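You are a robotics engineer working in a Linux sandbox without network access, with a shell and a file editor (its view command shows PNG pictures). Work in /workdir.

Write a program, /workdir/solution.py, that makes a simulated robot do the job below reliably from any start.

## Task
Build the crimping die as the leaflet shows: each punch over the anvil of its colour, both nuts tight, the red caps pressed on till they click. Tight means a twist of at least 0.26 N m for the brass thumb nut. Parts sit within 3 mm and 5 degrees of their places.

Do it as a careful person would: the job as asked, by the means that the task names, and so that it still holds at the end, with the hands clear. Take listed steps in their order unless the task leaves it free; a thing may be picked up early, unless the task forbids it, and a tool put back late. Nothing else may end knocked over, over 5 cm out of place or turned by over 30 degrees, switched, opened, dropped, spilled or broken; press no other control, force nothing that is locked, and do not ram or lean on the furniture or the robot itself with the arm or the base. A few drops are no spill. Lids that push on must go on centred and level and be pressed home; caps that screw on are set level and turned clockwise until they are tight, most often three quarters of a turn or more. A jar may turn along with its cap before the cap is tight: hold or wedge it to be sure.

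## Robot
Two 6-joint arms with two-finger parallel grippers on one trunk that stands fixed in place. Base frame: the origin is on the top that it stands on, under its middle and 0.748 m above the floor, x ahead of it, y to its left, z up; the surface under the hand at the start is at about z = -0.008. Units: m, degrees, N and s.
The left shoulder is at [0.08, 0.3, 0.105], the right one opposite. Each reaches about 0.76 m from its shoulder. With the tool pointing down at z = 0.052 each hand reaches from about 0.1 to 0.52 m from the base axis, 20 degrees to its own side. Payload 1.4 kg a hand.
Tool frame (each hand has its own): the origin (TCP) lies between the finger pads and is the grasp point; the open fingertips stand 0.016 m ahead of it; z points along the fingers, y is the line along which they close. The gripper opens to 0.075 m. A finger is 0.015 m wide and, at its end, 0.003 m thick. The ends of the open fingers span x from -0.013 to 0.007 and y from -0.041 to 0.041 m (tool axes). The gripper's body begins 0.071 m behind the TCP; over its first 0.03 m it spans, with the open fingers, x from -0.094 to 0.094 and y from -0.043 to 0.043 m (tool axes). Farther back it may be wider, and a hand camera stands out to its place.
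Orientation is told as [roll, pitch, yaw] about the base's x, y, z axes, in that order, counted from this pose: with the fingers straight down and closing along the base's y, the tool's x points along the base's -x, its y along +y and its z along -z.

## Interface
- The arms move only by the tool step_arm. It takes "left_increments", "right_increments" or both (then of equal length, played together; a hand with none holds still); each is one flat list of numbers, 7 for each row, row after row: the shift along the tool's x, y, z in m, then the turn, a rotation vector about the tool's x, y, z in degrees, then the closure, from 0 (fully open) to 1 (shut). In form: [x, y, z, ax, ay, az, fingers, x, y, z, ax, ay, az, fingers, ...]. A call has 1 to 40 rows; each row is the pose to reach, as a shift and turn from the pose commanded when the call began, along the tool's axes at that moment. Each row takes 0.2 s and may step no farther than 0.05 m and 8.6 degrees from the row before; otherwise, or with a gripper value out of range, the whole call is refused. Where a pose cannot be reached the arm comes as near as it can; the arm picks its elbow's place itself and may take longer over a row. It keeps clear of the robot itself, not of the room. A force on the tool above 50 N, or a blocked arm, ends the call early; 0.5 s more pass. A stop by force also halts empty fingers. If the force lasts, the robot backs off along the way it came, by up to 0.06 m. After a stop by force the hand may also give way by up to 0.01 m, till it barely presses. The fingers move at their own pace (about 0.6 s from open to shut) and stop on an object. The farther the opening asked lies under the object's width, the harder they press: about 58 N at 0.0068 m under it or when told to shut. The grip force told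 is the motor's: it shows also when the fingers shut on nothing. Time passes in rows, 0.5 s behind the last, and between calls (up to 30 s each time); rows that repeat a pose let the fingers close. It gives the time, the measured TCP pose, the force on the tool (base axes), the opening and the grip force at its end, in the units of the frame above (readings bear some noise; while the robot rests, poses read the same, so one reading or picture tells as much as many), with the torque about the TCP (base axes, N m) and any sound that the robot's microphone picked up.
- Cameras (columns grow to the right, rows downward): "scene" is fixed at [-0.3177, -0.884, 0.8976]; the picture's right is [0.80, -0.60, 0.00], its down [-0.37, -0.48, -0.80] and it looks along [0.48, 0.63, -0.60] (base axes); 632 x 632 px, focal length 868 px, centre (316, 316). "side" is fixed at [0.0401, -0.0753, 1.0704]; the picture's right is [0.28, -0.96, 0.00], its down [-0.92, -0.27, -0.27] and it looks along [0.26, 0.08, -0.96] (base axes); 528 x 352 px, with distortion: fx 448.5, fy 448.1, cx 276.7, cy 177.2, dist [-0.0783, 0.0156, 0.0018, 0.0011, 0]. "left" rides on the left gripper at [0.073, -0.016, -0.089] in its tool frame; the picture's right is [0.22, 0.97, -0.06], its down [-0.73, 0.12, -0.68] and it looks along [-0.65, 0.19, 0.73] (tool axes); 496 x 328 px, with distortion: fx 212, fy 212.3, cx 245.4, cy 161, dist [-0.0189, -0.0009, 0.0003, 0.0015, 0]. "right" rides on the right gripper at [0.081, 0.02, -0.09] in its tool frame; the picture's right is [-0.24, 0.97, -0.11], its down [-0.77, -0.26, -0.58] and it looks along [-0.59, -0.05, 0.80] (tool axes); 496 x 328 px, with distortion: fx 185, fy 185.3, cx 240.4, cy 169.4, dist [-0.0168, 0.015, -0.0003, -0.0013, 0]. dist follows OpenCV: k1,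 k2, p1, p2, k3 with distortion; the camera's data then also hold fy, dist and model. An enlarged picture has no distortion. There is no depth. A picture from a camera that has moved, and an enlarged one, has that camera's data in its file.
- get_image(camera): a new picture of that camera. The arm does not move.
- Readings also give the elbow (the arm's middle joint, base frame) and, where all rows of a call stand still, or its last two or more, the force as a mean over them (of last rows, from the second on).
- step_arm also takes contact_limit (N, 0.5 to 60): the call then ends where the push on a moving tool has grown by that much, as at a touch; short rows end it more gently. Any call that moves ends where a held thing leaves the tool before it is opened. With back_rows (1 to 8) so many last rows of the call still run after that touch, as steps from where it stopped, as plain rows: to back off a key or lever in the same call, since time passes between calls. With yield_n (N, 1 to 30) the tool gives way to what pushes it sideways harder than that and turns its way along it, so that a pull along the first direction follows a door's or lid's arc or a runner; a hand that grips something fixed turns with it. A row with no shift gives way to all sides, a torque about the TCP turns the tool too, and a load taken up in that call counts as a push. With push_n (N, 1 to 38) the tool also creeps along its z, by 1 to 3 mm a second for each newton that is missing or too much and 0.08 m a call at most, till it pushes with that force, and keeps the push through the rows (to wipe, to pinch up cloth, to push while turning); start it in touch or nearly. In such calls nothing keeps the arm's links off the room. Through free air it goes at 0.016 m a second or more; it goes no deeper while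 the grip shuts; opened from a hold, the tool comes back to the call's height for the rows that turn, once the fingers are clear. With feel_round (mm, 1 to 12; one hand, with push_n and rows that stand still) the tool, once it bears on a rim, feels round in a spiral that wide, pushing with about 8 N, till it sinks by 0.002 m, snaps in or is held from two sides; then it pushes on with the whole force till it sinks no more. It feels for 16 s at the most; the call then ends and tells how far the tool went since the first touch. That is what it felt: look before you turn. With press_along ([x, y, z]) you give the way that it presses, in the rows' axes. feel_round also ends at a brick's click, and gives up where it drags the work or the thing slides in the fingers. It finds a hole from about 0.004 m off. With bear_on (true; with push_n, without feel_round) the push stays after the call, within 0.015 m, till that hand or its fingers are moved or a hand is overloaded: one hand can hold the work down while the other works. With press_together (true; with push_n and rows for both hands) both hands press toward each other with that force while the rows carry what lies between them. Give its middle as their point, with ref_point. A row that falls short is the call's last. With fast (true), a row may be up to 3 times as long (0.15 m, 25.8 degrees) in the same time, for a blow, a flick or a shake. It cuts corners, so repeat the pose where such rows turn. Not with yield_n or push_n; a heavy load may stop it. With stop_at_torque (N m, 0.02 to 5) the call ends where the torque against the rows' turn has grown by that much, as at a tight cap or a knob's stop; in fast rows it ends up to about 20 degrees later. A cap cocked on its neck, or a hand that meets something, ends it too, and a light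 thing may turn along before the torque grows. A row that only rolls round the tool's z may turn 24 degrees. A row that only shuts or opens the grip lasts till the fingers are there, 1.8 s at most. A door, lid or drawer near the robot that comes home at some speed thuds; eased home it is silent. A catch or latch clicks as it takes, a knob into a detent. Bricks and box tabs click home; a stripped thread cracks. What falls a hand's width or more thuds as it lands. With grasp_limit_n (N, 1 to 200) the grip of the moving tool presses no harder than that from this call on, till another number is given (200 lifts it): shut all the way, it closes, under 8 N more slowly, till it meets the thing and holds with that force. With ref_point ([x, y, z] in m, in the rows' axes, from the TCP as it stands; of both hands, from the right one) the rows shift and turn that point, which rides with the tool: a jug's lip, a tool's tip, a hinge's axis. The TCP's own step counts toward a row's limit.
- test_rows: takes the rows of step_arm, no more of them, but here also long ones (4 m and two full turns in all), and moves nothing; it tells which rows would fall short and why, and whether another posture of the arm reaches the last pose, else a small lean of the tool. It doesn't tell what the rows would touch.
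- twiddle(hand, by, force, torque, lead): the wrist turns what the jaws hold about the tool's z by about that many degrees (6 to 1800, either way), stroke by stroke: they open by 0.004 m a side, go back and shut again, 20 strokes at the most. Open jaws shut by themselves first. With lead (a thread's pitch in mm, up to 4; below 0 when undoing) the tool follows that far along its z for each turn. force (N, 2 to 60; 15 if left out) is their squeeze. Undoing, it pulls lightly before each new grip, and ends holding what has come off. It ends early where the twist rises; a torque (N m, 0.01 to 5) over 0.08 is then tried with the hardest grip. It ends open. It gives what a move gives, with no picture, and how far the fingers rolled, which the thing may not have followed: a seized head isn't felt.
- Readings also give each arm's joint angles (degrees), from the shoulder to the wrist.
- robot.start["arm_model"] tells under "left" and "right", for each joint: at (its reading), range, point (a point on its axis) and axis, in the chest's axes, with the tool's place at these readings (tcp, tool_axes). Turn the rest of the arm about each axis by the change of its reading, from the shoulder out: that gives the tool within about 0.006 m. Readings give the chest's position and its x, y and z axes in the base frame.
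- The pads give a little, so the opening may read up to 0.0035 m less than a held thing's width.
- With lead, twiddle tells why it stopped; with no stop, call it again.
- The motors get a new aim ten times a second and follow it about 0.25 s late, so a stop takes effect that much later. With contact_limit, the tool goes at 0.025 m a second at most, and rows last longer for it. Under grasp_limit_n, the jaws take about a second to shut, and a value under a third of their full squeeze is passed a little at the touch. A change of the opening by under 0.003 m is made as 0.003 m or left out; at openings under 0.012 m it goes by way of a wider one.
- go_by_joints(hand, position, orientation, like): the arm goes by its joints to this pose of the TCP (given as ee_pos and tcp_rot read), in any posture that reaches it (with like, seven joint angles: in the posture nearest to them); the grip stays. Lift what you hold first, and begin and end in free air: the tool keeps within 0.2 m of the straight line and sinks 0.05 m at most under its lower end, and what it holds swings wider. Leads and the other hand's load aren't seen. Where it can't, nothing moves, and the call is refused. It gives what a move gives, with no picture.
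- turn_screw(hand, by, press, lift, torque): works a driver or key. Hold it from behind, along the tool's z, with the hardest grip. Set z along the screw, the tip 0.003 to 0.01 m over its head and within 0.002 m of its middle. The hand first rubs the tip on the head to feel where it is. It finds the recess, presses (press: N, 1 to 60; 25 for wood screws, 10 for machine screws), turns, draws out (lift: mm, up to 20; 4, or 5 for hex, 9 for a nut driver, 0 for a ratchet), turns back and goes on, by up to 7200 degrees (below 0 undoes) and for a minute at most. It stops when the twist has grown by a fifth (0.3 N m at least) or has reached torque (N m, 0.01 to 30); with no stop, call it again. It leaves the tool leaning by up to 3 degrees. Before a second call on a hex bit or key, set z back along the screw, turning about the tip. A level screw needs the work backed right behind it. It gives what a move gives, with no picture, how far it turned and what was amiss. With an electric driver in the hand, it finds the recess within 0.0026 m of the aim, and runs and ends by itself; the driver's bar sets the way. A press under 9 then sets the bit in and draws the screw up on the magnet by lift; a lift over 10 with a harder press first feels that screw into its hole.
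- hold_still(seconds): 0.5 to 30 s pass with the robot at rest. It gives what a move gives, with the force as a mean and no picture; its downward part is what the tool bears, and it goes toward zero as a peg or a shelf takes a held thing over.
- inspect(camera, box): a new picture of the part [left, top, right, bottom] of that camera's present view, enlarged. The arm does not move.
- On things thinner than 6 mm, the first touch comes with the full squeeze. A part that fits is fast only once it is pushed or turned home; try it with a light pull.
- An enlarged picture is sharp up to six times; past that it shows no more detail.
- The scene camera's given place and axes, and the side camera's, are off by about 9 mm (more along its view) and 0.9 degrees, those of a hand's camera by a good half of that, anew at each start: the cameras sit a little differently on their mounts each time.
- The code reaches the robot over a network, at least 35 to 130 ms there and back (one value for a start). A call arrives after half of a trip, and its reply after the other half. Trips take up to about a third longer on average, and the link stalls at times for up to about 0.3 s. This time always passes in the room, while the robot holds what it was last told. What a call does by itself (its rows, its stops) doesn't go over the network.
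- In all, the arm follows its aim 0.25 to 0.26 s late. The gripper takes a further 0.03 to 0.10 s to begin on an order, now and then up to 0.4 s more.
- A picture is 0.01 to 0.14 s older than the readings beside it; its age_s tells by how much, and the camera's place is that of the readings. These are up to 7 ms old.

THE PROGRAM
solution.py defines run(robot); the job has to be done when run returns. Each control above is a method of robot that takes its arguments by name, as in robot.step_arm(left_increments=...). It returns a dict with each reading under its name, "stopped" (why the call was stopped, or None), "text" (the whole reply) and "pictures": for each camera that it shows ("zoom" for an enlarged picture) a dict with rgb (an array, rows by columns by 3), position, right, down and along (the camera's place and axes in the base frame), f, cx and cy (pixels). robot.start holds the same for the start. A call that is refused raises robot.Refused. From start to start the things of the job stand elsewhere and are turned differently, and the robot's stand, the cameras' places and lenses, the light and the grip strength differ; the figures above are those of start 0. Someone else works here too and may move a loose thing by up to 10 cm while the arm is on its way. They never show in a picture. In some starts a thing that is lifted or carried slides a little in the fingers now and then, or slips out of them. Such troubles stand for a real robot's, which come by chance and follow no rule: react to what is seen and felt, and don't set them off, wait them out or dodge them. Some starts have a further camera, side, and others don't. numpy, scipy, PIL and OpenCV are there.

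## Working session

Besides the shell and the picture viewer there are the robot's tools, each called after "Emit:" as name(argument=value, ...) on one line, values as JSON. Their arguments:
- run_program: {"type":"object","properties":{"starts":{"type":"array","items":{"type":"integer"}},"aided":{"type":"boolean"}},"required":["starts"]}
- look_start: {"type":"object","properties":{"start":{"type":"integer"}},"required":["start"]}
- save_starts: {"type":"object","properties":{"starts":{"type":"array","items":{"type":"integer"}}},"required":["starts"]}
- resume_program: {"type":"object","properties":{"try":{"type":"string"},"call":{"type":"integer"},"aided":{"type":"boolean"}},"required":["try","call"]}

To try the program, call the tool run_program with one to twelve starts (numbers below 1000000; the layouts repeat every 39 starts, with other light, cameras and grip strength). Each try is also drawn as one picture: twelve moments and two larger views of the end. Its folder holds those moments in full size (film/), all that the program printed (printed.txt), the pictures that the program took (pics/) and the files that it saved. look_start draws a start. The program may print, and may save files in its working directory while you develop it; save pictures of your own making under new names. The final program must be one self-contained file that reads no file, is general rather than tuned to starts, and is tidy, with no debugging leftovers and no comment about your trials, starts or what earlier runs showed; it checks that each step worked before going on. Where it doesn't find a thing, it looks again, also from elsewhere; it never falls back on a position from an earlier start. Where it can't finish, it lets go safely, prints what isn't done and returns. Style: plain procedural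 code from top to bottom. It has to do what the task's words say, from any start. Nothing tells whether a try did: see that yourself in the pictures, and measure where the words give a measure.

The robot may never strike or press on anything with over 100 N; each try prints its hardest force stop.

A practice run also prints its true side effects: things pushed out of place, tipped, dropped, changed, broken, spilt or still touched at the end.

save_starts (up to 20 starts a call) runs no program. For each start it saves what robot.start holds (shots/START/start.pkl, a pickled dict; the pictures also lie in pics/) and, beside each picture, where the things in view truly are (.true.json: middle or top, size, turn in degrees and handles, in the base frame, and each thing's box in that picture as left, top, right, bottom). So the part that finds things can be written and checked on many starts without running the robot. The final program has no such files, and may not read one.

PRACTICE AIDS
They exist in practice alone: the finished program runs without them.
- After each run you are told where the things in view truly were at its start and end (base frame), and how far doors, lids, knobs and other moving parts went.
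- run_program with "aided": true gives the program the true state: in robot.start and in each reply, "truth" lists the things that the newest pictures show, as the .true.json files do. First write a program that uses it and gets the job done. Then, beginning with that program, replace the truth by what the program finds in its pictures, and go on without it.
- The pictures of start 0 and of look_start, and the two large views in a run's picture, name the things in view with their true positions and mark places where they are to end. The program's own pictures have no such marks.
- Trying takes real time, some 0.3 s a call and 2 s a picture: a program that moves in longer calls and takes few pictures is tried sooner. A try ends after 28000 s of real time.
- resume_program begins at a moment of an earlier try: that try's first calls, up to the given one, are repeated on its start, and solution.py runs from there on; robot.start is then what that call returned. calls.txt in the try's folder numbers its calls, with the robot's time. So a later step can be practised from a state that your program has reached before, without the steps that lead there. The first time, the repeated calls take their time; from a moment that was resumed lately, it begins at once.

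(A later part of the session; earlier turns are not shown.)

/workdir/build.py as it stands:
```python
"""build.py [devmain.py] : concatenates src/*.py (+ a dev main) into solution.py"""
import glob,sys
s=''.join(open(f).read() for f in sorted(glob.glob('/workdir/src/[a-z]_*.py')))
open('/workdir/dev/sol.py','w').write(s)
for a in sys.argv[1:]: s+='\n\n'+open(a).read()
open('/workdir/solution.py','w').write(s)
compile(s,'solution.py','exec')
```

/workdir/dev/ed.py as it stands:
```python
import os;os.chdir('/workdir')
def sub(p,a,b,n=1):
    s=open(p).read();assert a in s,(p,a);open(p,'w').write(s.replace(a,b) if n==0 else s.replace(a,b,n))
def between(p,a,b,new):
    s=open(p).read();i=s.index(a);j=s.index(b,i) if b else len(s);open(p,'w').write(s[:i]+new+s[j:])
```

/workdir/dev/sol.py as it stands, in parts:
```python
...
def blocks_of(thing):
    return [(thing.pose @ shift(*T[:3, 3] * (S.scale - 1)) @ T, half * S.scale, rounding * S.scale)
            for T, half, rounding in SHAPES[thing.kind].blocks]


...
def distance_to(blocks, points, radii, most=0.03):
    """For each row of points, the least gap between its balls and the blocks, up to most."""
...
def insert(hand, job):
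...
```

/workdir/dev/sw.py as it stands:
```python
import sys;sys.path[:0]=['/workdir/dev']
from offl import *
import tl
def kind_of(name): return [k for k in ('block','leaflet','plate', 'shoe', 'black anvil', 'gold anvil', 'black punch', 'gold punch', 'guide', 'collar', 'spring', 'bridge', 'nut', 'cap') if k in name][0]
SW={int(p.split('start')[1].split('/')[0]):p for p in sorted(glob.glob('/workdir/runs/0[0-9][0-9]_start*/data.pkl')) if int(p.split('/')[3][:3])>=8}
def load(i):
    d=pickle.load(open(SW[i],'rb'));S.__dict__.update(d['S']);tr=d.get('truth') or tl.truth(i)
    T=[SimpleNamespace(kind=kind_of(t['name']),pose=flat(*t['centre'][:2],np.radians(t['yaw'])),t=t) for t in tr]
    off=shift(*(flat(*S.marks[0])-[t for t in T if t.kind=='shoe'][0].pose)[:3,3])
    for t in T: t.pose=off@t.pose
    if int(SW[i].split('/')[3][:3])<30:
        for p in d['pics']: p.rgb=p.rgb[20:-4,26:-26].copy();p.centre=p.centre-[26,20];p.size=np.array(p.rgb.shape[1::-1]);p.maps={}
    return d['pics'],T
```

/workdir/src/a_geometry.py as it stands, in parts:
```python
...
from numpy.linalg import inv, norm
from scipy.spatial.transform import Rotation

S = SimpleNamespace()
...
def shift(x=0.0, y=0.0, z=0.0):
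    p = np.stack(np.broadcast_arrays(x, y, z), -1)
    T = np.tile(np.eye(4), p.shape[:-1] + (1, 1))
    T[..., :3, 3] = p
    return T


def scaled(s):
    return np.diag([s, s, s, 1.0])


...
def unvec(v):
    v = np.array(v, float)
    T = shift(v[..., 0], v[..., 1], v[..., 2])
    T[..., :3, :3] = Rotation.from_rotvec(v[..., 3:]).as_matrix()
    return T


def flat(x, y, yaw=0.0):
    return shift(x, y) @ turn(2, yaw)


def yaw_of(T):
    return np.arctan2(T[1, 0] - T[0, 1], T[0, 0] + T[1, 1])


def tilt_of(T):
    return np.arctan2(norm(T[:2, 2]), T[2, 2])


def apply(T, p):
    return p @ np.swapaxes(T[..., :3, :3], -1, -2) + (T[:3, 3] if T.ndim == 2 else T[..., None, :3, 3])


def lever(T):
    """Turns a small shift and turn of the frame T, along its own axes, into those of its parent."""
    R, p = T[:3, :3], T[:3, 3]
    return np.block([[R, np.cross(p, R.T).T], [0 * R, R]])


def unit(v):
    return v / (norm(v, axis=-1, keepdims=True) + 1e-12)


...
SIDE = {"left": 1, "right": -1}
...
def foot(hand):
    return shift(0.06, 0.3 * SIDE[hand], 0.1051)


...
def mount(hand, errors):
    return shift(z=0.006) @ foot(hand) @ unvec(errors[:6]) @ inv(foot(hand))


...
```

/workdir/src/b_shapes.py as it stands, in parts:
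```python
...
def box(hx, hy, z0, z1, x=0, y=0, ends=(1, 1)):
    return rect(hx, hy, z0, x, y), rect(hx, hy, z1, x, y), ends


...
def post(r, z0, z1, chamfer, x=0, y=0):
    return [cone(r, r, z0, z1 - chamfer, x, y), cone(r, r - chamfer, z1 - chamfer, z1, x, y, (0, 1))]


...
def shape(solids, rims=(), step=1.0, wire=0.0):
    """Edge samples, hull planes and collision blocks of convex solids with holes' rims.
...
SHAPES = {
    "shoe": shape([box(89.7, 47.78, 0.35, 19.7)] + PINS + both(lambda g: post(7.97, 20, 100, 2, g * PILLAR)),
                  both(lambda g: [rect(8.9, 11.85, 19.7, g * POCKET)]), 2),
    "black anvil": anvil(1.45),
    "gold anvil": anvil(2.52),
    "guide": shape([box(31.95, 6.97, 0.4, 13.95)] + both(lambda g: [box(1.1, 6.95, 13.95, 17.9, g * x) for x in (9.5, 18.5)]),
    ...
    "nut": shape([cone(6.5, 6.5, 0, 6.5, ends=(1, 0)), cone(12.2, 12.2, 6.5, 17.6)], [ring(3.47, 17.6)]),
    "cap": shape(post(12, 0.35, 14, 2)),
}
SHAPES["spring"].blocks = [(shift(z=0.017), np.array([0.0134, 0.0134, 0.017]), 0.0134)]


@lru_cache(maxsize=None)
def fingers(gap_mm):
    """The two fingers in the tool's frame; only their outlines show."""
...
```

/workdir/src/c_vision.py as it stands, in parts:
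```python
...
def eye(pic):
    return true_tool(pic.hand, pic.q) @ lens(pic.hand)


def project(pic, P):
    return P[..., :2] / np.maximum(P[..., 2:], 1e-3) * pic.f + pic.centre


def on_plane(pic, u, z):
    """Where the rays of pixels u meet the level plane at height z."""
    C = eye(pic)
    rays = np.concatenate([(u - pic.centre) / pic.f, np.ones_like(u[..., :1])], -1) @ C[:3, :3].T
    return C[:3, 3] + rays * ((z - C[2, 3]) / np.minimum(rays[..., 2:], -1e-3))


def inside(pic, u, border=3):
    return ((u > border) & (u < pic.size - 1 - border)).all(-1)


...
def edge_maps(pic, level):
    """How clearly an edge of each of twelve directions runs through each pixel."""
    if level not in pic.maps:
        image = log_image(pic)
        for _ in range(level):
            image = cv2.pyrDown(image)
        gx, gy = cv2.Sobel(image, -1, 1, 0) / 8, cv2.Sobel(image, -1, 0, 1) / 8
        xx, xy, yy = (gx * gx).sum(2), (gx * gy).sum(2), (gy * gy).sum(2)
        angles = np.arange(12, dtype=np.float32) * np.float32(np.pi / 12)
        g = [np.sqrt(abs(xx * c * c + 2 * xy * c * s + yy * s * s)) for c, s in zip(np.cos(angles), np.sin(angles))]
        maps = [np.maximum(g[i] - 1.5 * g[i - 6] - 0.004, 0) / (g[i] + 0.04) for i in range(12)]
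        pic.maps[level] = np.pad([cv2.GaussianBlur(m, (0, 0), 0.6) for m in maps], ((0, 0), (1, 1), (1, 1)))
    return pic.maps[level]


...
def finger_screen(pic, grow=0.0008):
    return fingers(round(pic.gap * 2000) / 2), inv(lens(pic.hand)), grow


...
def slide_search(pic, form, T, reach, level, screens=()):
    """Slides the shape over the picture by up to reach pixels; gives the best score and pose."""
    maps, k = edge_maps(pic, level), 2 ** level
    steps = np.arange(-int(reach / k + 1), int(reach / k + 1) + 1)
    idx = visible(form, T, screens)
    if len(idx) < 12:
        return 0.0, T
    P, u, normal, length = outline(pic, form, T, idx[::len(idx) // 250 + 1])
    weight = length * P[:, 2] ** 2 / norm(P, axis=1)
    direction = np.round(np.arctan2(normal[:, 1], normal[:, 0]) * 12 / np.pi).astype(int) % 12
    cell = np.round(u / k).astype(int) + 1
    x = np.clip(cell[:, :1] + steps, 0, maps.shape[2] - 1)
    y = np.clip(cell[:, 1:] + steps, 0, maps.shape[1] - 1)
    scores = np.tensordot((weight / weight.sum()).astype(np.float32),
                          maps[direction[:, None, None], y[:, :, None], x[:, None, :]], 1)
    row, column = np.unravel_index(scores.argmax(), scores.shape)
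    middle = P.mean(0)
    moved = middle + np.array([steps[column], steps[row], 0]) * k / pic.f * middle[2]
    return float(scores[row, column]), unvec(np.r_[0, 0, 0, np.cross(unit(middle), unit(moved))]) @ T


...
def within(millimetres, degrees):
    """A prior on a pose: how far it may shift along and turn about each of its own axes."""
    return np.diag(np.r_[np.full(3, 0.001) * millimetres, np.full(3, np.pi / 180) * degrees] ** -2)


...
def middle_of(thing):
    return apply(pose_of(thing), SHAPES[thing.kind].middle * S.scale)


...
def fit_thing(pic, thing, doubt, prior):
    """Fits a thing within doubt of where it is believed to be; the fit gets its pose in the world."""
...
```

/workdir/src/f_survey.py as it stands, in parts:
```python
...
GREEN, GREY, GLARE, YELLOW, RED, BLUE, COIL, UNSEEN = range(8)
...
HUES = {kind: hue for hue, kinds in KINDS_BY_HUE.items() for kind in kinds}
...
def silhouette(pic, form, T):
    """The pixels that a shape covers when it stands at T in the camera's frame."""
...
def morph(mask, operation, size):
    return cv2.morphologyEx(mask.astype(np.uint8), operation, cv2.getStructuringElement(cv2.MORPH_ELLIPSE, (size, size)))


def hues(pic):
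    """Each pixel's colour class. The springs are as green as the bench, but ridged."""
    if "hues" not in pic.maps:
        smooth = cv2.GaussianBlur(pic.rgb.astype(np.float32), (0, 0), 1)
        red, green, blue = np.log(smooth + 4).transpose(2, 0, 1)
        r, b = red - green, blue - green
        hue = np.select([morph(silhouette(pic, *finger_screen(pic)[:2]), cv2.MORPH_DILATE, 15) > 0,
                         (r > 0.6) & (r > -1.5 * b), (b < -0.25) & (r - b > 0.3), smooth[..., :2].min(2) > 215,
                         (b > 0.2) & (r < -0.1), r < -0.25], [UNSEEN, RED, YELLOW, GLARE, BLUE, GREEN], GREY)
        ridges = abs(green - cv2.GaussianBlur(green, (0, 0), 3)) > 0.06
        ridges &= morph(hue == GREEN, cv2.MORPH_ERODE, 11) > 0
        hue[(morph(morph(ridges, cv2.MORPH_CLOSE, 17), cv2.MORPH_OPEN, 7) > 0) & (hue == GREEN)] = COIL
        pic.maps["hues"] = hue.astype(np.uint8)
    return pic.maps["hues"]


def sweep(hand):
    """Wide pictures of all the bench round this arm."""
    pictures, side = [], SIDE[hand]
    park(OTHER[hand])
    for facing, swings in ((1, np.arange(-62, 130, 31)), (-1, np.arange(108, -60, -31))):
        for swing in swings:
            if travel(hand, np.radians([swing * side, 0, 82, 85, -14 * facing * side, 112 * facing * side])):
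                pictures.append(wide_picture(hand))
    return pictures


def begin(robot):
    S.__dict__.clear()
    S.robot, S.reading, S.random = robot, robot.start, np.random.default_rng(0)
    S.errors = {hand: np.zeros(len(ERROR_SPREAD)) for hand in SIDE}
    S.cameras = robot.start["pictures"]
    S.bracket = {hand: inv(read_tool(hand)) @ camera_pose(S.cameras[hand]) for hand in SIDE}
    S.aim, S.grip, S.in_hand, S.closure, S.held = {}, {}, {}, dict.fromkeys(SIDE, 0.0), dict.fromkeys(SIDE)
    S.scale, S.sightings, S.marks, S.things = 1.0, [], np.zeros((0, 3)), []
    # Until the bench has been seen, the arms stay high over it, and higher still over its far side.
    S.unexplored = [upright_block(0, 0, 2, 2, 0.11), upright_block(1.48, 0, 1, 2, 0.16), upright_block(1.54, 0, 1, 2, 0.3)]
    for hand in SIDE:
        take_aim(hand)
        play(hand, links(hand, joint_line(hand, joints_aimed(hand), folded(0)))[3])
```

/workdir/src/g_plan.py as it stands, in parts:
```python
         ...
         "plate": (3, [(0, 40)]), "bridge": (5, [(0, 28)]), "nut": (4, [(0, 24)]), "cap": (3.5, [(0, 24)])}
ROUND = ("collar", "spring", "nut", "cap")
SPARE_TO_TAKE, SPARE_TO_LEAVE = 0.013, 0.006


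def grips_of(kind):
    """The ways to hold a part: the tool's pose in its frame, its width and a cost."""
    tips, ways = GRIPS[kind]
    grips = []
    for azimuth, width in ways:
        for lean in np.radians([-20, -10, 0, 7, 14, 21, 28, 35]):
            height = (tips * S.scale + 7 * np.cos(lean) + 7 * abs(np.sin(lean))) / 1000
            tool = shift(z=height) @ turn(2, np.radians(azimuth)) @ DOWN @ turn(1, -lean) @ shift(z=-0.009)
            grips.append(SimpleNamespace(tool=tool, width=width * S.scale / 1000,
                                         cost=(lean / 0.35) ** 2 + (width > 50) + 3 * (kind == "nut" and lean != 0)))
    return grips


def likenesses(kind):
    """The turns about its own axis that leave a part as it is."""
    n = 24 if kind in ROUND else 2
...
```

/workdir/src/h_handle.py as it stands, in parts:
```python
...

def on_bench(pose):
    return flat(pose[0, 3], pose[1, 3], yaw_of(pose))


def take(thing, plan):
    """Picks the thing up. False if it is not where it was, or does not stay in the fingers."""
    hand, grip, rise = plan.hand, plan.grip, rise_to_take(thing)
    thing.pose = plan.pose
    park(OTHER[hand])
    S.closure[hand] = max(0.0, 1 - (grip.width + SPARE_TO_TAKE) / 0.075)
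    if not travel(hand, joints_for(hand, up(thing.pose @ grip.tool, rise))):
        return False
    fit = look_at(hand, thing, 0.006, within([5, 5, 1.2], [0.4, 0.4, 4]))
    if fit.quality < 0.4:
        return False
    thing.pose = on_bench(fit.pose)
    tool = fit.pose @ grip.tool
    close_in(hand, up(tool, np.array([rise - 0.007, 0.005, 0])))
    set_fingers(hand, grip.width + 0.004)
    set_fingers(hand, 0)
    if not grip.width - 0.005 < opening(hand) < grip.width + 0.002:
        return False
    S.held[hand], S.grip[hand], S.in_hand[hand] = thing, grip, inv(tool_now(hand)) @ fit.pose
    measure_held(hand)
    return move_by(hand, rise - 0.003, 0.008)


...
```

View /workdir/pics/a.png

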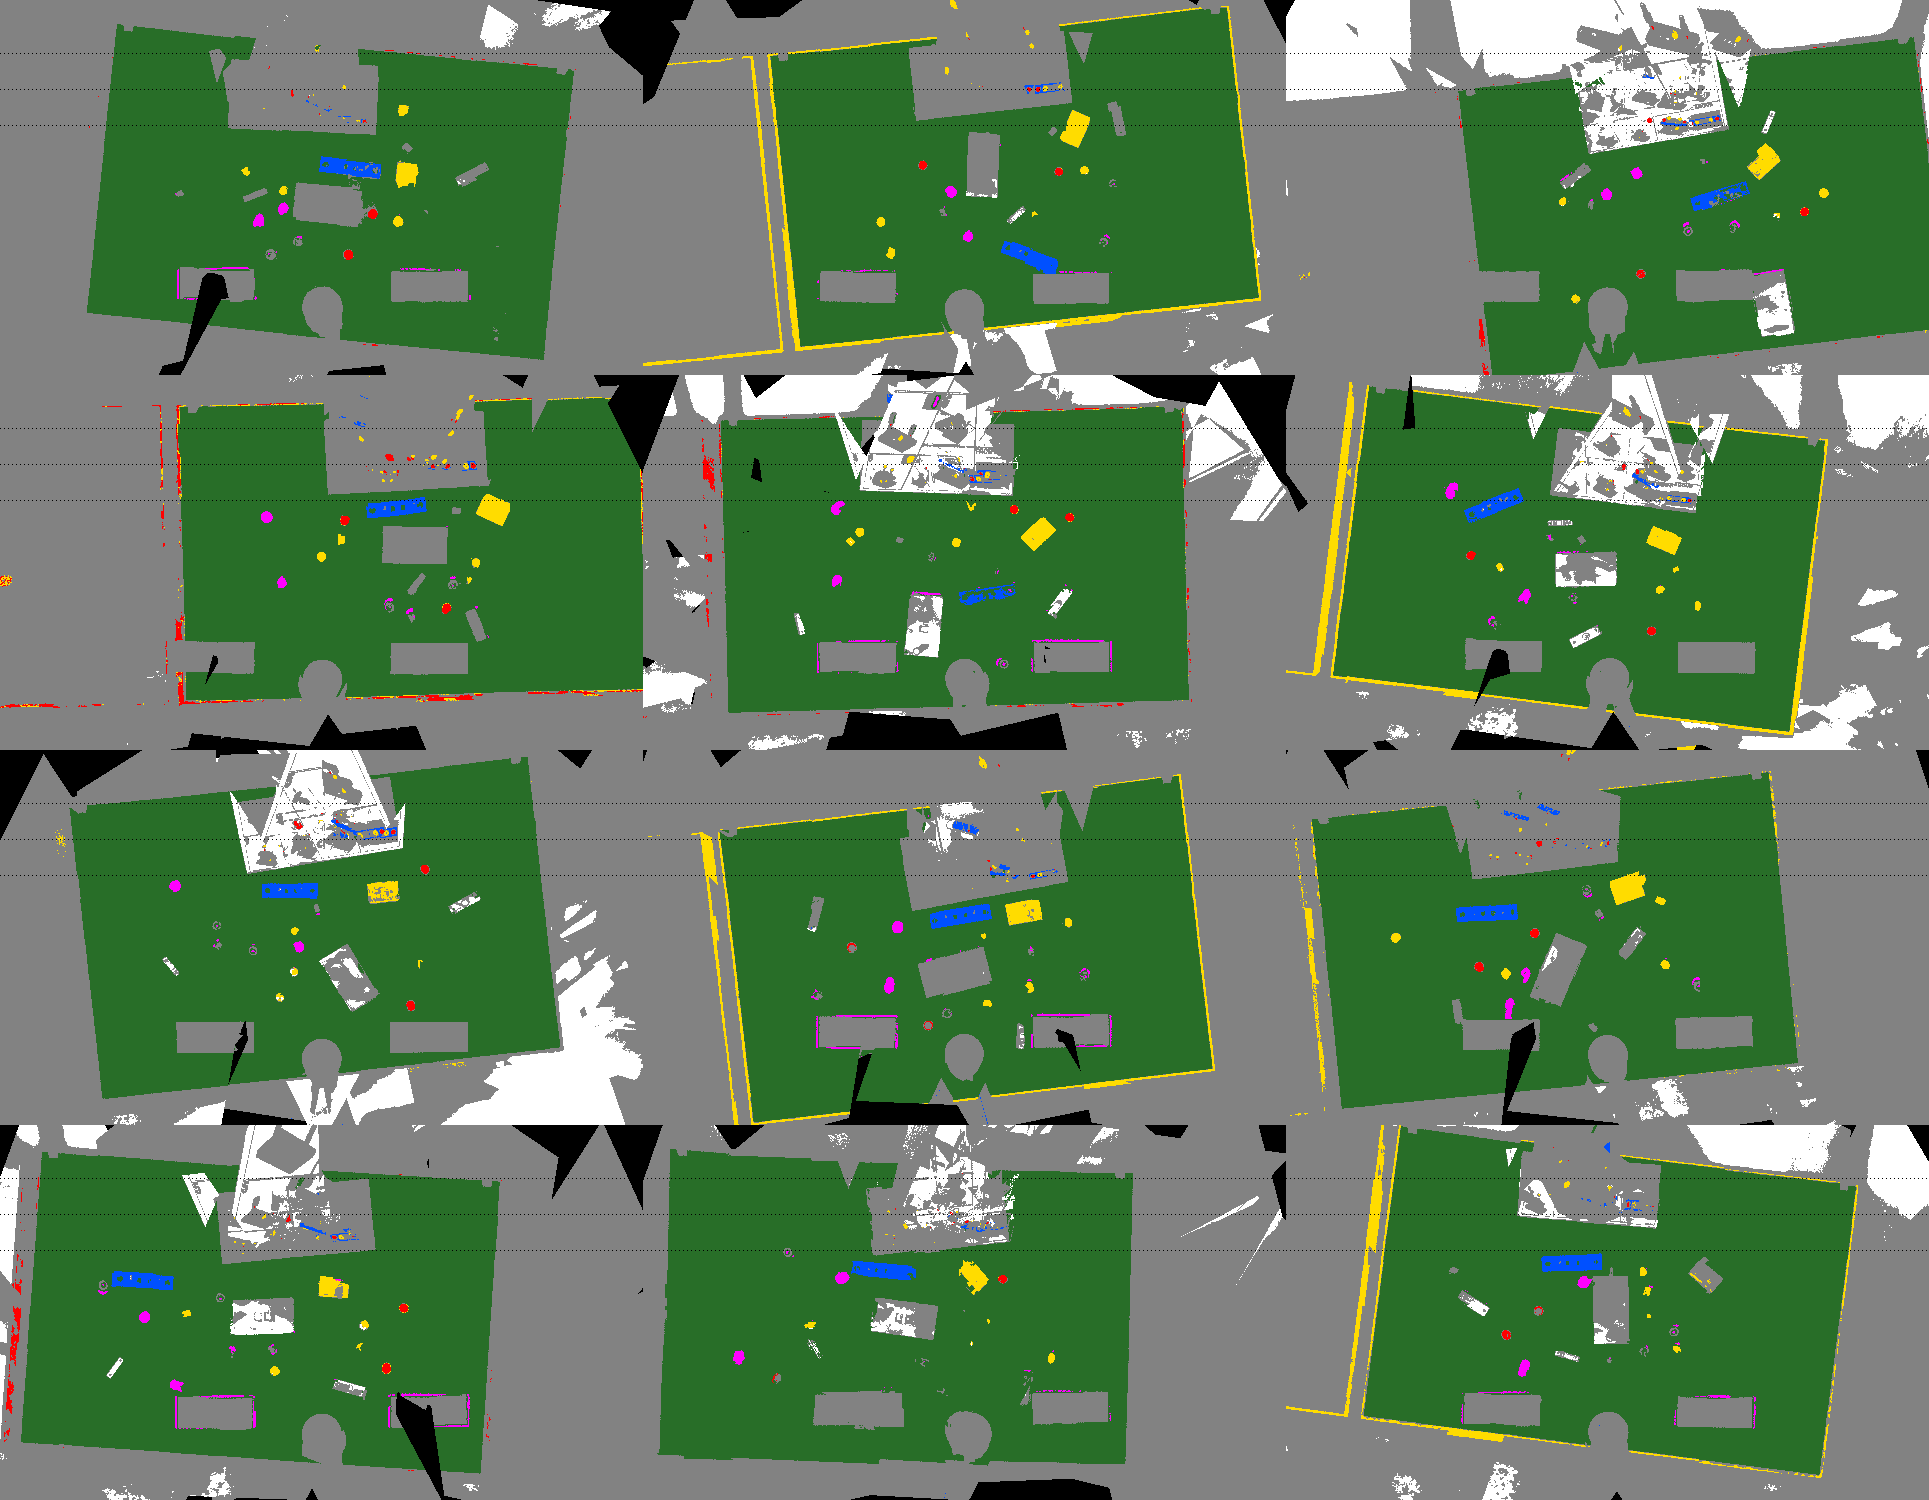

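```bash
cd /workdir; cat > /tmp/e.py <<'E'
import sys;sys.path.insert(0,'/workdir/dev')
from ed import *
sub('src/a_geometry.py','from scipy.spatial.transform','from scipy.spatial import ConvexHull\nfrom scipy.spatial.transform')
sub('src/b_shapes.py','''    "cap": shape(post(12, 0.35, 14, 2)),
''','''    "cap": shape(post(12, 0.35, 14, 2)),
    "block": shape([box(42, 26, 0, 38)], step=2),
''')
sub('src/b_shapes.py','''@lru_cache(maxsize=None)
def fingers''','''ROUND = ("collar", "spring", "nut", "cap")


@lru_cache(maxsize=None)
def rests_of(kind):
    """The poses in which a thing can lie on the bench with its middle over the origin, upright first."""
    form, rests = SHAPES[kind], [np.eye(4)]
    faces = ConvexHull(np.vstack(form.corners)).equations
    downs = [(0, -1, 0)] + [(-1, 0, 0)] * (form.size[0] < 0.09 and kind not in ROUND)
    for down in [] if kind == "shoe" else downs + [(0, 0, 1)] * (kind not in ("collar", "spring") and "anvil" not in kind):
        face = faces[np.argmax(faces[:, :3] @ down / -(faces @ np.r_[form.middle, 1]))]
        axis = np.cross(face[:3], [0, 0, -1]) + [1e-6, 0, 0]
        rest = shift(z=-face[3]) @ unvec(np.r_[0, 0, 0, unit(axis) * np.arccos(np.clip(-face[2], -1, 1))])
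        rests.append(shift(*-apply(rest, form.middle)[:2]) @ rest)
    return rests


@lru_cache(maxsize=None)
def fingers''')
sub('src/g_plan.py','ROUND = ("collar", "spring", "nut", "cap")\n','')
between('src/f_survey.py','def hues','def sweep','''def hues(pic):
    """Each pixel's colour class, with the fingers as the measure of grey. Springs are green but ridged."""
    if "hues" not in pic.maps:
        smooth = cv2.GaussianBlur(pic.rgb.astype(np.float32), (0, 0), 1)
        own = silhouette(pic, *finger_screen(pic)[:2])
        red, green, blue = np.log((smooth + 4) / (np.median(smooth[own > 0], axis=0) + 4)).transpose(2, 0, 1)
        r, b = red - green, blue - green
        hue = np.select([morph(own, cv2.MORPH_DILATE, 15) > 0, (r > 0.3) & (r > -3 * b), (b < -0.1) & (r - b > 0.27),
                         smooth[..., :2].min(2) > 215, (b > 0.2) & (r < -0.1), r < -0.25],
                        [UNSEEN, RED, YELLOW, GLARE, BLUE, GREEN], GREY)
        ridges = abs(green - cv2.GaussianBlur(green, (0, 0), 3)) > 0.06
        ridges &= morph(hue == GREEN, cv2.MORPH_ERODE, 11) > 0
        hue[(morph(morph(ridges, cv2.MORPH_CLOSE, 17), cv2.MORPH_OPEN, 7) > 0) & (hue == GREEN)] = COIL
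        pic.maps["hues"] = hue.astype(np.uint8)
    return pic.maps["hues"]


FOOT_PLATE = shape([box(48, 103, 0, 10)], step=50)


def patches(pic, kinds):
    """Patches on the bench in these kinds' colours that no known thing accounts for."""
    view, found = inv(eye(pic)), []
    known = [(FOOT_PLATE, flat(*(mount(hand, S.errors[hand]) @ foot(hand))[:2, 3])) for hand in SIDE]
    known += [(SHAPES[thing.kind], thing.pose @ scaled(S.scale)) for thing in S.things]
    taken = sum(silhouette(pic, form, view @ T) * ((view @ T)[2, 3] > 0.1) for form, T in known)
    free, bench = morph(taken, cv2.MORPH_DILATE, 7) == 0, morph(hues(pic) == GREEN, cv2.MORPH_DILATE, 15)
    for hue in {HUES[kind] for kind in kinds}:
        mask = morph(np.isin(hues(pic), hue) & free, cv2.MORPH_OPEN, 3)
        for contour in cv2.findContours(mask, cv2.RETR_LIST, cv2.CHAIN_APPROX_NONE)[0]:
            u = contour[:, 0]
            if cv2.contourArea(contour, True) < -100 and bench[u[:, 1], u[:, 0]].mean() > 0.5:
                at, sides, angle = cv2.minAreaRect(on_plane(pic, u, 0.02)[:, :2].astype(np.float32) * 1000)
                ray = np.r_[at, 20] / 1000 - eye(pic)[:3, 3]
                found.append(SimpleNamespace(
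                    pic=pic, hue=hue, at=np.array(at) / 1000, sides=np.sort(sides) / 1000, ray=ray / ray[2],
                    slant=norm(ray[:2] / ray[2]), yaw=np.radians(angle + 90 * (sides[1] > sides[0]))))
    return [patch for patch in found if patch.slant < 1.3]


def lying(rest, millimetres=(5, 5, 1.2), degrees=(0.5, 0.5, 6)):
    """The prior for a thing that rests on the bench so."""
    return lever(rest).T @ within(millimetres, degrees) @ lever(rest)


def guesses(patch, kinds):
    """The few things, each in its best pose, that look most like the patch."""
    pic, options = patch.pic, []
    view = inv(eye(pic))
    per_metre = pic.f / norm(apply(view, np.r_[patch.at, 0.02]))
    for kind in (kind for kind in kinds if HUES[kind] == patch.hue):
        form = SHAPES[kind]
        for rest in rests_of(kind):
            size = np.ptp(apply(rest, np.vstack(form.corners)), axis=0)
            sides = np.sort(size[:2])
            if (patch.sides < 0.6 * sides).any() or (patch.sides > 1.25 * sides + size[2] * patch.slant + 0.008).any():
                continue
            if kind in ROUND and abs(rest[2, 2]) > 0.9:
                turns = [0]
            elif sides[1] > 0.05:
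                turns = np.add.outer([0, 180], [-12, -6, 0, 6, 12]).ravel() + 90 * (size[1] > size[0])
            else:
                turns = range(0, 180 if abs(rest[2, 2]) > 0.9 else 360, 15)
            at = patch.at + patch.ray[:2] * (min(0.75 * size[2], 0.04) - 0.02)
            score, T = max((slide_search(pic, form, view @ flat(*at, patch.yaw + np.radians(a)) @ scaled(S.scale) @ rest,
                                         (0.006 + 0.3 * form.radius) * per_metre, 1 + (form.radius > 0.05),
                                         [finger_screen(pic)]) for a in turns), key=lambda option: option[0])
            options.append((score, kind, scaled(S.scale) @ rest @ scaled(1 / S.scale), T))
    things = []
    for score, kind, rest, T in sorted(options, key=lambda option: -option[0])[:4]:
        middle = SHAPES[kind].middle
        at = on_plane(pic, project(pic, apply(T, middle)), apply(rest, middle * S.scale)[2])
        if score > 0.15:
            pose = flat(*at[:2], yaw_of(eye(pic) @ T @ inv(rest))) @ rest
            things.append(SimpleNamespace(kind=kind, rest=rest, pose=pose))
    return things


def colour_share(fit, kind):
    mask = silhouette(fit.pic, SHAPES[kind], fit.T) > 0
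    seen = hues(fit.pic)[mask]
    return np.isin(seen, HUES[kind]).sum() / max((seen != UNSEEN).sum(), 1)


def judge(thing, pictures):
    """Refines a guess in the nearest pictures that show its place, and scores it from 0 to 1."""
    fits = []
    for pic in sorted(pictures, key=lambda pic: norm(eye(pic)[:3, 3] - middle_of(thing))):
        P = apply(inv(eye(pic)), middle_of(thing))
        if len(fits) < 4 and norm(P) < 0.62 and inside(pic, project(pic, P)):
            fit = fit_thing(pic, thing, 0.007, lying(thing.rest, (5, 5, 8 if thing.kind == "block" else 1.5)))
            if fit.shown > 0.5:
                fit.score = fit.quality * min(1, colour_share(fit, thing.kind) / 0.3)
                fits.append(fit)
    if not fits:
        return 0.0
    thing.dbg=[(round(f.quality,2),round(colour_share(f,thing.kind),2)) for f in fits]
    fits.sort(key=lambda fit: -fit.score)
    thing.pose = on_bench(fits[0].pose, thing.rest)
    return np.mean([fit.score for fit in fits[:3]])


def find_things(pictures, wanted):
    """Adds the things that the pictures show to the known ones. Gives the wanted kinds that are still missing."""
    wanted = list(wanted)
    while wanted:
        tried, options = [], []
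        for patch in sorted((p for pic in pictures for p in patches(pic, set(wanted))), key=lambda p: p.slant):
            near = [score for hue, at, score in tried if norm(at - patch.at) < 0.02 and (hue == patch.hue or score > 0.8)]
            things = guesses(patch, sorted(set(wanted))) if len(near) < 3 and max(near, default=0) <= 0.8 else []
            if things:
                options += [(judge(thing, pictures), thing) for thing in things]
                tried.append((patch.hue, patch.at, max(score for score, _ in options[-len(things):])))
        count = len(wanted)
        S.dbg=getattr(S,'dbg',[])+options
        for score, thing in sorted(options, key=lambda option: -option[0]):
            apart = distance_to([b for other in S.things for b in blocks_of(other)], middle_of(thing)[None, None], np.zeros(1))
            if score > 0.55 and thing.kind in wanted and apart[0] > 0.004:
                wanted.remove(thing.kind)
                S.things.append(thing)
        if len(wanted) == count:
            break
    return wanted


''')
between('src/h_handle.py','def on_bench','def take','''def on_bench(pose, rest=np.eye(4)):
    pose = pose @ inv(rest)
    return flat(pose[0, 3], pose[1, 3], yaw_of(pose)) @ rest


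''')
sub('src/c_vision.py','''np.pad([cv2.GaussianBlur(m, (0, 0), 0.6) for m in maps], ((0, 0), (1, 1), (1, 1)))''','''np.array([np.pad(cv2.GaussianBlur(m, (0, 0), 0.6), 1) * 255 for m in maps], np.uint8)''')
sub('src/c_vision.py','(weight / weight.sum()).astype','(weight / weight.sum() / 255).astype')
E
python3 /tmp/e.py; python3 build.py; cat > dev/det.py <<'E'
import sys,time;sys.path[:0]=['/workdir/dev']
from sw import *
ALL=['shoe','block','black anvil','gold anvil','black punch','gold punch','guide','plate','bridge']+2*['collar','spring','nut','cap']
for i in [int(a) for a in sys.argv[1:]] or SW:
    if i==7: continue
    pics,T=load(i);S.things=[];S.dbg=[];t0=time.time();miss=find_things(pics,ALL);out=[];good=[];bad=[];E=[]
    def err(t):
        c=[u for u in T if u.kind==t.kind]
        if t.kind=='block': return 0
        if not c: return 999
        u=min(c,key=lambda u:norm((u.pose-t.pose)[:2,3]));a=np.degrees(yaw_of(inv(u.pose)@t.pose))
        a=0 if t.kind in ROUND else abs(a) if t.kind=='shoe' else abs((a+90)%180-90)
        return norm((u.pose-t.pose)[:2,3])*1000+100*(a>10)+1000*(tilt_of(t.pose)>.1)
    for s,t in S.dbg:
        if any(t is u for u in S.things):
            good.append((round(s,2).item(),t.kind));E.append(err(t))
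            if err(t)>7: out.append((t.kind,round(err(t)),round(s,2),middle_of(t),t.dbg))
        elif err(t)>15: bad.append((round(float(s),2),t.kind,round(np.degrees(tilt_of(t.pose)))))
    print(i,'%.0fs'%(time.time()-t0),'miss',miss,'err %.1f'%max(E),sorted(good)[:3],sorted(bad)[-3:],out or '')
E
python3 dev/det.py
```

```text
Traceback (most recent call last):
  File "/workdir/dev/det.py", line 6, in <module>
    pics,T=load(i);S.things=[];S.dbg=[];t0=time.time();miss=find_things(pics,ALL);out=[];good=[];bad=[];E=[]
                                                            ~~~~~~~~~~~^^^^^^^^^^
  File "/workdir/dev/sol.py", line 1042, in find_things
    things = guesses(patch, sorted(set(wanted))) if len(near) < 3 and max(near, default=0) <= 0.8 else []
             ~~~~~~~^^^^^^^^^^^^^^^^^^^^^^^^^^^^
  File "/workdir/dev/sol.py", line 985, in guesses
    for rest in rests_of(kind):
                ~~~~~~~~^^^^^^
  File "/workdir/dev/sol.py", line 306, in rests_of
    downs = [(0, -1, 0)] + [(-1, 0, 0)] * (form.size[0] < 0.09 and kind not in ROUND)
                           ~~~~~~~~~~~~~^~~~~~~~~~~~~~~~~~~~~~~~~~~~~~~~~~~~~~~~~~~~~
TypeError: can't multiply sequence by non-int of type 'numpy.bool'
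```

```bash
cd /workdir; sed -i 's/\[(-1, 0, 0)\] \* (form.size\[0\] < 0.09 and kind not in ROUND)/[(-1, 0, 0)] * (kind not in ROUND + ("plate", "bridge"))/' src/b_shapes.py; python3 build.py; python3 dev/det.py 2>&1 | sed 's/np.float64//g'
```

```text
0 17s miss [] err 1003.6 [(0.64, 'spring'), (0.69, 'spring'), (0.74, 'bridge')] [(0.7, 'collar', 90), (0.78, 'plate', 180), (0.8, 'guide', 90)] [('cap', 1003, (0.98), array([ 0.14, -0.07,  0.01]), [((0.99), (1.0)), ((0.95), (0.95)), ((0.97), (0.93)), ((0.98), (0.96))]), ('guide', 1003, (0.94), array([0.31, 0.19, 0.01]), [((0.97), (1.0)), ((0.91), (0.99)), ((0.86), (0.97)), ((0.95), (0.99))]), ('cap', 1004, (0.93), array([ 0.25, -0.14,  0.01]), [((0.86), (0.94)), ((0.88), (0.95)), ((0.93), (0.96)), ((0.99), (0.98))])]
11 14s miss [] err 1002.5 [(0.68, 'spring'), (0.76, 'spring'), (0.77, 'bridge')] [(0.73, 'plate', 180), (0.75, 'nut', 180), (0.77, 'guide', 90)] [('cap', 1003, (0.98), array([0.39, 0.12, 0.01]), [((0.99), (0.89)), ((0.92), (0.92)), ((0.96), (0.63)), ((0.98), (0.69))]), ('cap', 1001, (0.9), array([ 0.37, -0.26,  0.01]), [((0.88), (0.87)), ((0.91), (0.83)), ((0.82), (0.89)), ((0.91), (0.84))]), ('guide', 1002, (0.91), array([ 0.25, -0.14,  0.01]), [((0.87), (0.99)), ((0.64), (0.97)), ((0.94), (0.98)), ((0.92), (0.98))])]
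17 19s miss [] err 1003.0 [(0.63, 'spring'), (0.7, 'spring'), (0.76, 'bridge')] [(0.74, 'guide', 90), (0.8, 'nut', 0), (0.81, 'guide', 180)] [('cap', 1003, (0.97), array([ 0.08, -0.09,  0.01]), [((0.99), (0.82)), ((0.94), (0.67)), ((0.98), (0.64)), ((0.93), (0.67))]), ('cap', 1001, (0.9), array([ 0.26, -0.55,  0.01]), [((0.85), (0.79)), ((0.93), (0.73)), ((0.79), (0.72)), ((0.93), (0.72))])]
9 13s miss [] err 1002.0 [(0.7, 'spring'), (0.75, 'spring'), (0.86, 'nut')] [(0.79, 'guide', 180), (0.86, 'guide', 180), (0.88, 'guide', 180)] [('cap', 1002, (0.97), array([ 0.44, -0.06,  0.01]), [((0.93), (0.81)), ((0.96), (0.8)), ((0.98), (0.81)), ((0.99), (0.77))]), ('cap', 1001, (0.98), array([ 0.2 , -0.35,  0.01]), [((0.98), (0.86)), ((0.98), (0.72)), ((0.97), (0.72)), ((0.97), (0.67))])]
1 16s miss [] err 1002.7 [(0.6, 'spring'), (0.71, 'spring'), (0.84, 'black punch')] [(0.67, 'gold anvil', 90), (0.81, 'guide', 90), (0.95, 'cap', 180)] [('cap', 1003, (0.97), array([ 0.47, -0.14,  0.01]), [((0.87), (0.86)), ((0.94), (0.82)), ((0.97), (0.81)), ((0.99), (0.74))]), ('guide', 1002, (0.91), array([0.16, 0.47, 0.01]), [((0.81), (0.94)), ((0.88), (0.97)), ((0.98), (0.98)), ((0.86), (0.94))]), ('cap', 1002, (0.95), array([ 0.45, -0.3 ,  0.01]), [((0.89), (0.83)), ((0.94), (0.85)), ((0.93), (0.81)), ((0.99), (0.74))])]
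2 16s miss [] err 1002.2 [(0.68, 'spring'), (0.74, 'spring'), (0.89, 'bridge')] [(0.78, 'guide', 90), (0.88, 'shoe', 0), (0.98, 'cap', 180)] [('guide', 1001, (0.93), array([0.44, 0.14, 0.01]), [((0.96), (0.99)), ((0.9), (1.0)), ((0.92), (0.98)), ((0.77), (0.96))]), ('cap', 1002, (0.98), array([ 0.14, -0.12,  0.01]), [((0.87), (0.98)), ((0.98), (0.95)), ((0.99), (0.94)), ((0.97), (0.93))]), ('cap', 1002, (0.96), array([0.35, 0.39, 0.01]), [((0.95), (1.0)), ((0.83), (0.96)), ((0.96), (0.95)), ((0.98), (0.9))])]
3 13s miss [] err 1013.7 [(0.65, 'spring'), (0.7, 'spring'), (0.88, 'black anvil')] [(0.74, 'plate', 180), (0.75, 'guide', 90), (0.86, 'shoe', 0)] [('spring', 1014, (0.7), array([0.47, 0.41, 0.01]), [((0.64), (0.95)), ((0.72), (0.91)), ((0.75), (0.88))]), ('guide', 1004, (0.89), array([0.25, 0.43, 0.01]), [((0.99), (1.0)), ((0.72), (1.0)), ((0.85), (0.98)), ((0.83), (0.98))]), ('cap', 1002, (0.99), array([ 0.51, -0.29,  0.01]), [((0.93), (0.93)), ((0.98), (0.93)), ((0.99), (0.93)), ((0.99), (0.89))]), ('cap', 1000, (0.98), array([ 0.14, -0.25,  0.01]), [((0.99), (0.9)), ((0.98), (0.87)), ((0.98), (0.9)), ((0.97), (0.88))])]
4 14s miss [] err 1006.2 [(0.58, 'spring'), (0.59, 'spring'), (0.73, 'bridge')] [(0.73, 'guide', 90), (0.74, 'nut', 180), (0.87, 'guide', 180)] [('cap', 1001, (0.98), array([0.08, 0.1 , 0.01]), [((0.85), (0.97)), ((0.96), (0.91)), ((0.99), (0.92)), ((0.98), (0.9))]), ('cap', 1001, (0.95), array([0.3 , 0.32, 0.01]), [((0.9), (0.93)), ((0.93), (0.95)), ((0.98), (0.94)), ((0.95), (0.92))]), ('guide', 1006, (0.87), array([ 0.06, -0.15,  0.01]), [((0.83), (0.97)), ((0.84), (0.95)), ((0.93), (0.97)), ((0.7), (0.93))])]
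5 15s miss [] err 1002.2 [(0.62, 'spring'), (0.65, 'spring'), (0.82, 'black punch')] [(0.86, 'guide', 180), (0.87, 'guide', 180), (0.87, 'shoe', 0)] [('cap', 1001, (0.97), array([0.34, 0.2 , 0.01]), [((0.99), (0.98)), ((0.79), (0.95)), ((0.96), (0.93)), ((0.98), (0.93))]), ('cap', 1002, (0.95), array([0.25, 0.36, 0.01]), [((0.91), (0.92)), ((0.95), (0.93)), ((0.93), (0.9)), ((0.95), (0.92))])]
6 16s miss [] err 1005.8 [(0.67, 'spring'), (0.68, 'spring'), (0.81, 'gold punch')] [(0.83, 'guide', 180), (0.86, 'cap', 180), (0.89, 'cap', 180)] [('guide', 1002, (0.83), array([0.17, 0.58, 0.01]), [((0.99), (1.0)), ((0.66), (0.98)), ((0.65), (0.97)), ((0.86), (0.97))]), ('cap', 1006, (0.96), array([ 0.18, -0.18,  0.01]), [((0.95), (0.77)), ((0.97), (0.75))])]
8 17s miss [] err 1005.2 [(0.62, 'spring'), (0.72, 'black punch'), (0.78, 'bridge')] [(0.73, 'nut', 180), (0.8, 'guide', 180), (0.8, 'guide', 180)] [('cap', 1004, (0.94), array([0.33, 0.19, 0.01]), [((0.95), (0.92)), ((0.9), (0.89)), ((0.93), (0.84)), ((0.95), (0.84))]), ('cap', 1005, (0.94), array([0.27, 0.29, 0.01]), [((0.92), (0.85)), ((0.94), (0.78)), ((0.95), (0.79)), ((0.93), (0.75))])]
```

```bash
cd /workdir && ls && wc -l src/*.py dev/*.py
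```

```text
build.py
dev
mont.py
pics
runs
shots
solution.py
src
start0
tl.py
   199 src/a_geometry.py
   126 src/b_shapes.py
   227 src/c_vision.py
   222 src/d_motion.py
   112 src/e_calibrate.py
   195 src/f_survey.py
    67 src/g_plan.py
    74 src/h_handle.py
   189 src/i_assemble.py
    44 dev/ba.py
    52 dev/cal.py
    21 dev/cover.py
    19 dev/det.py
     5 dev/ed.py
    27 dev/geo.py
    64 dev/harness.py
    45 dev/kin.py
    25 dev/m_asm.py
    18 dev/m_asm2.py
    26 dev/m_cap.py
    20 dev/m_fric.py
    53 dev/m_full.py
    14 dev/m_nut.py
    14 dev/m_sweep.py
    20 dev/m_views.py
    38 dev/mot.py
    24 dev/offl.py
     4 dev/pecks.py
    18 dev/show.py
  1411 dev/sol.py
    13 dev/sw.py
    17 dev/t1.py
    24 dev/t10.py
     8 dev/t11.py
    20 dev/t2.py
    26 dev/t3.py
    23 dev/t4.py
    19 dev/t5.py
    15 dev/t6.py
    27 dev/t7.py
    34 dev/t8.py
    15 dev/t9.py
   110 dev/vis.py
  3724 total
```

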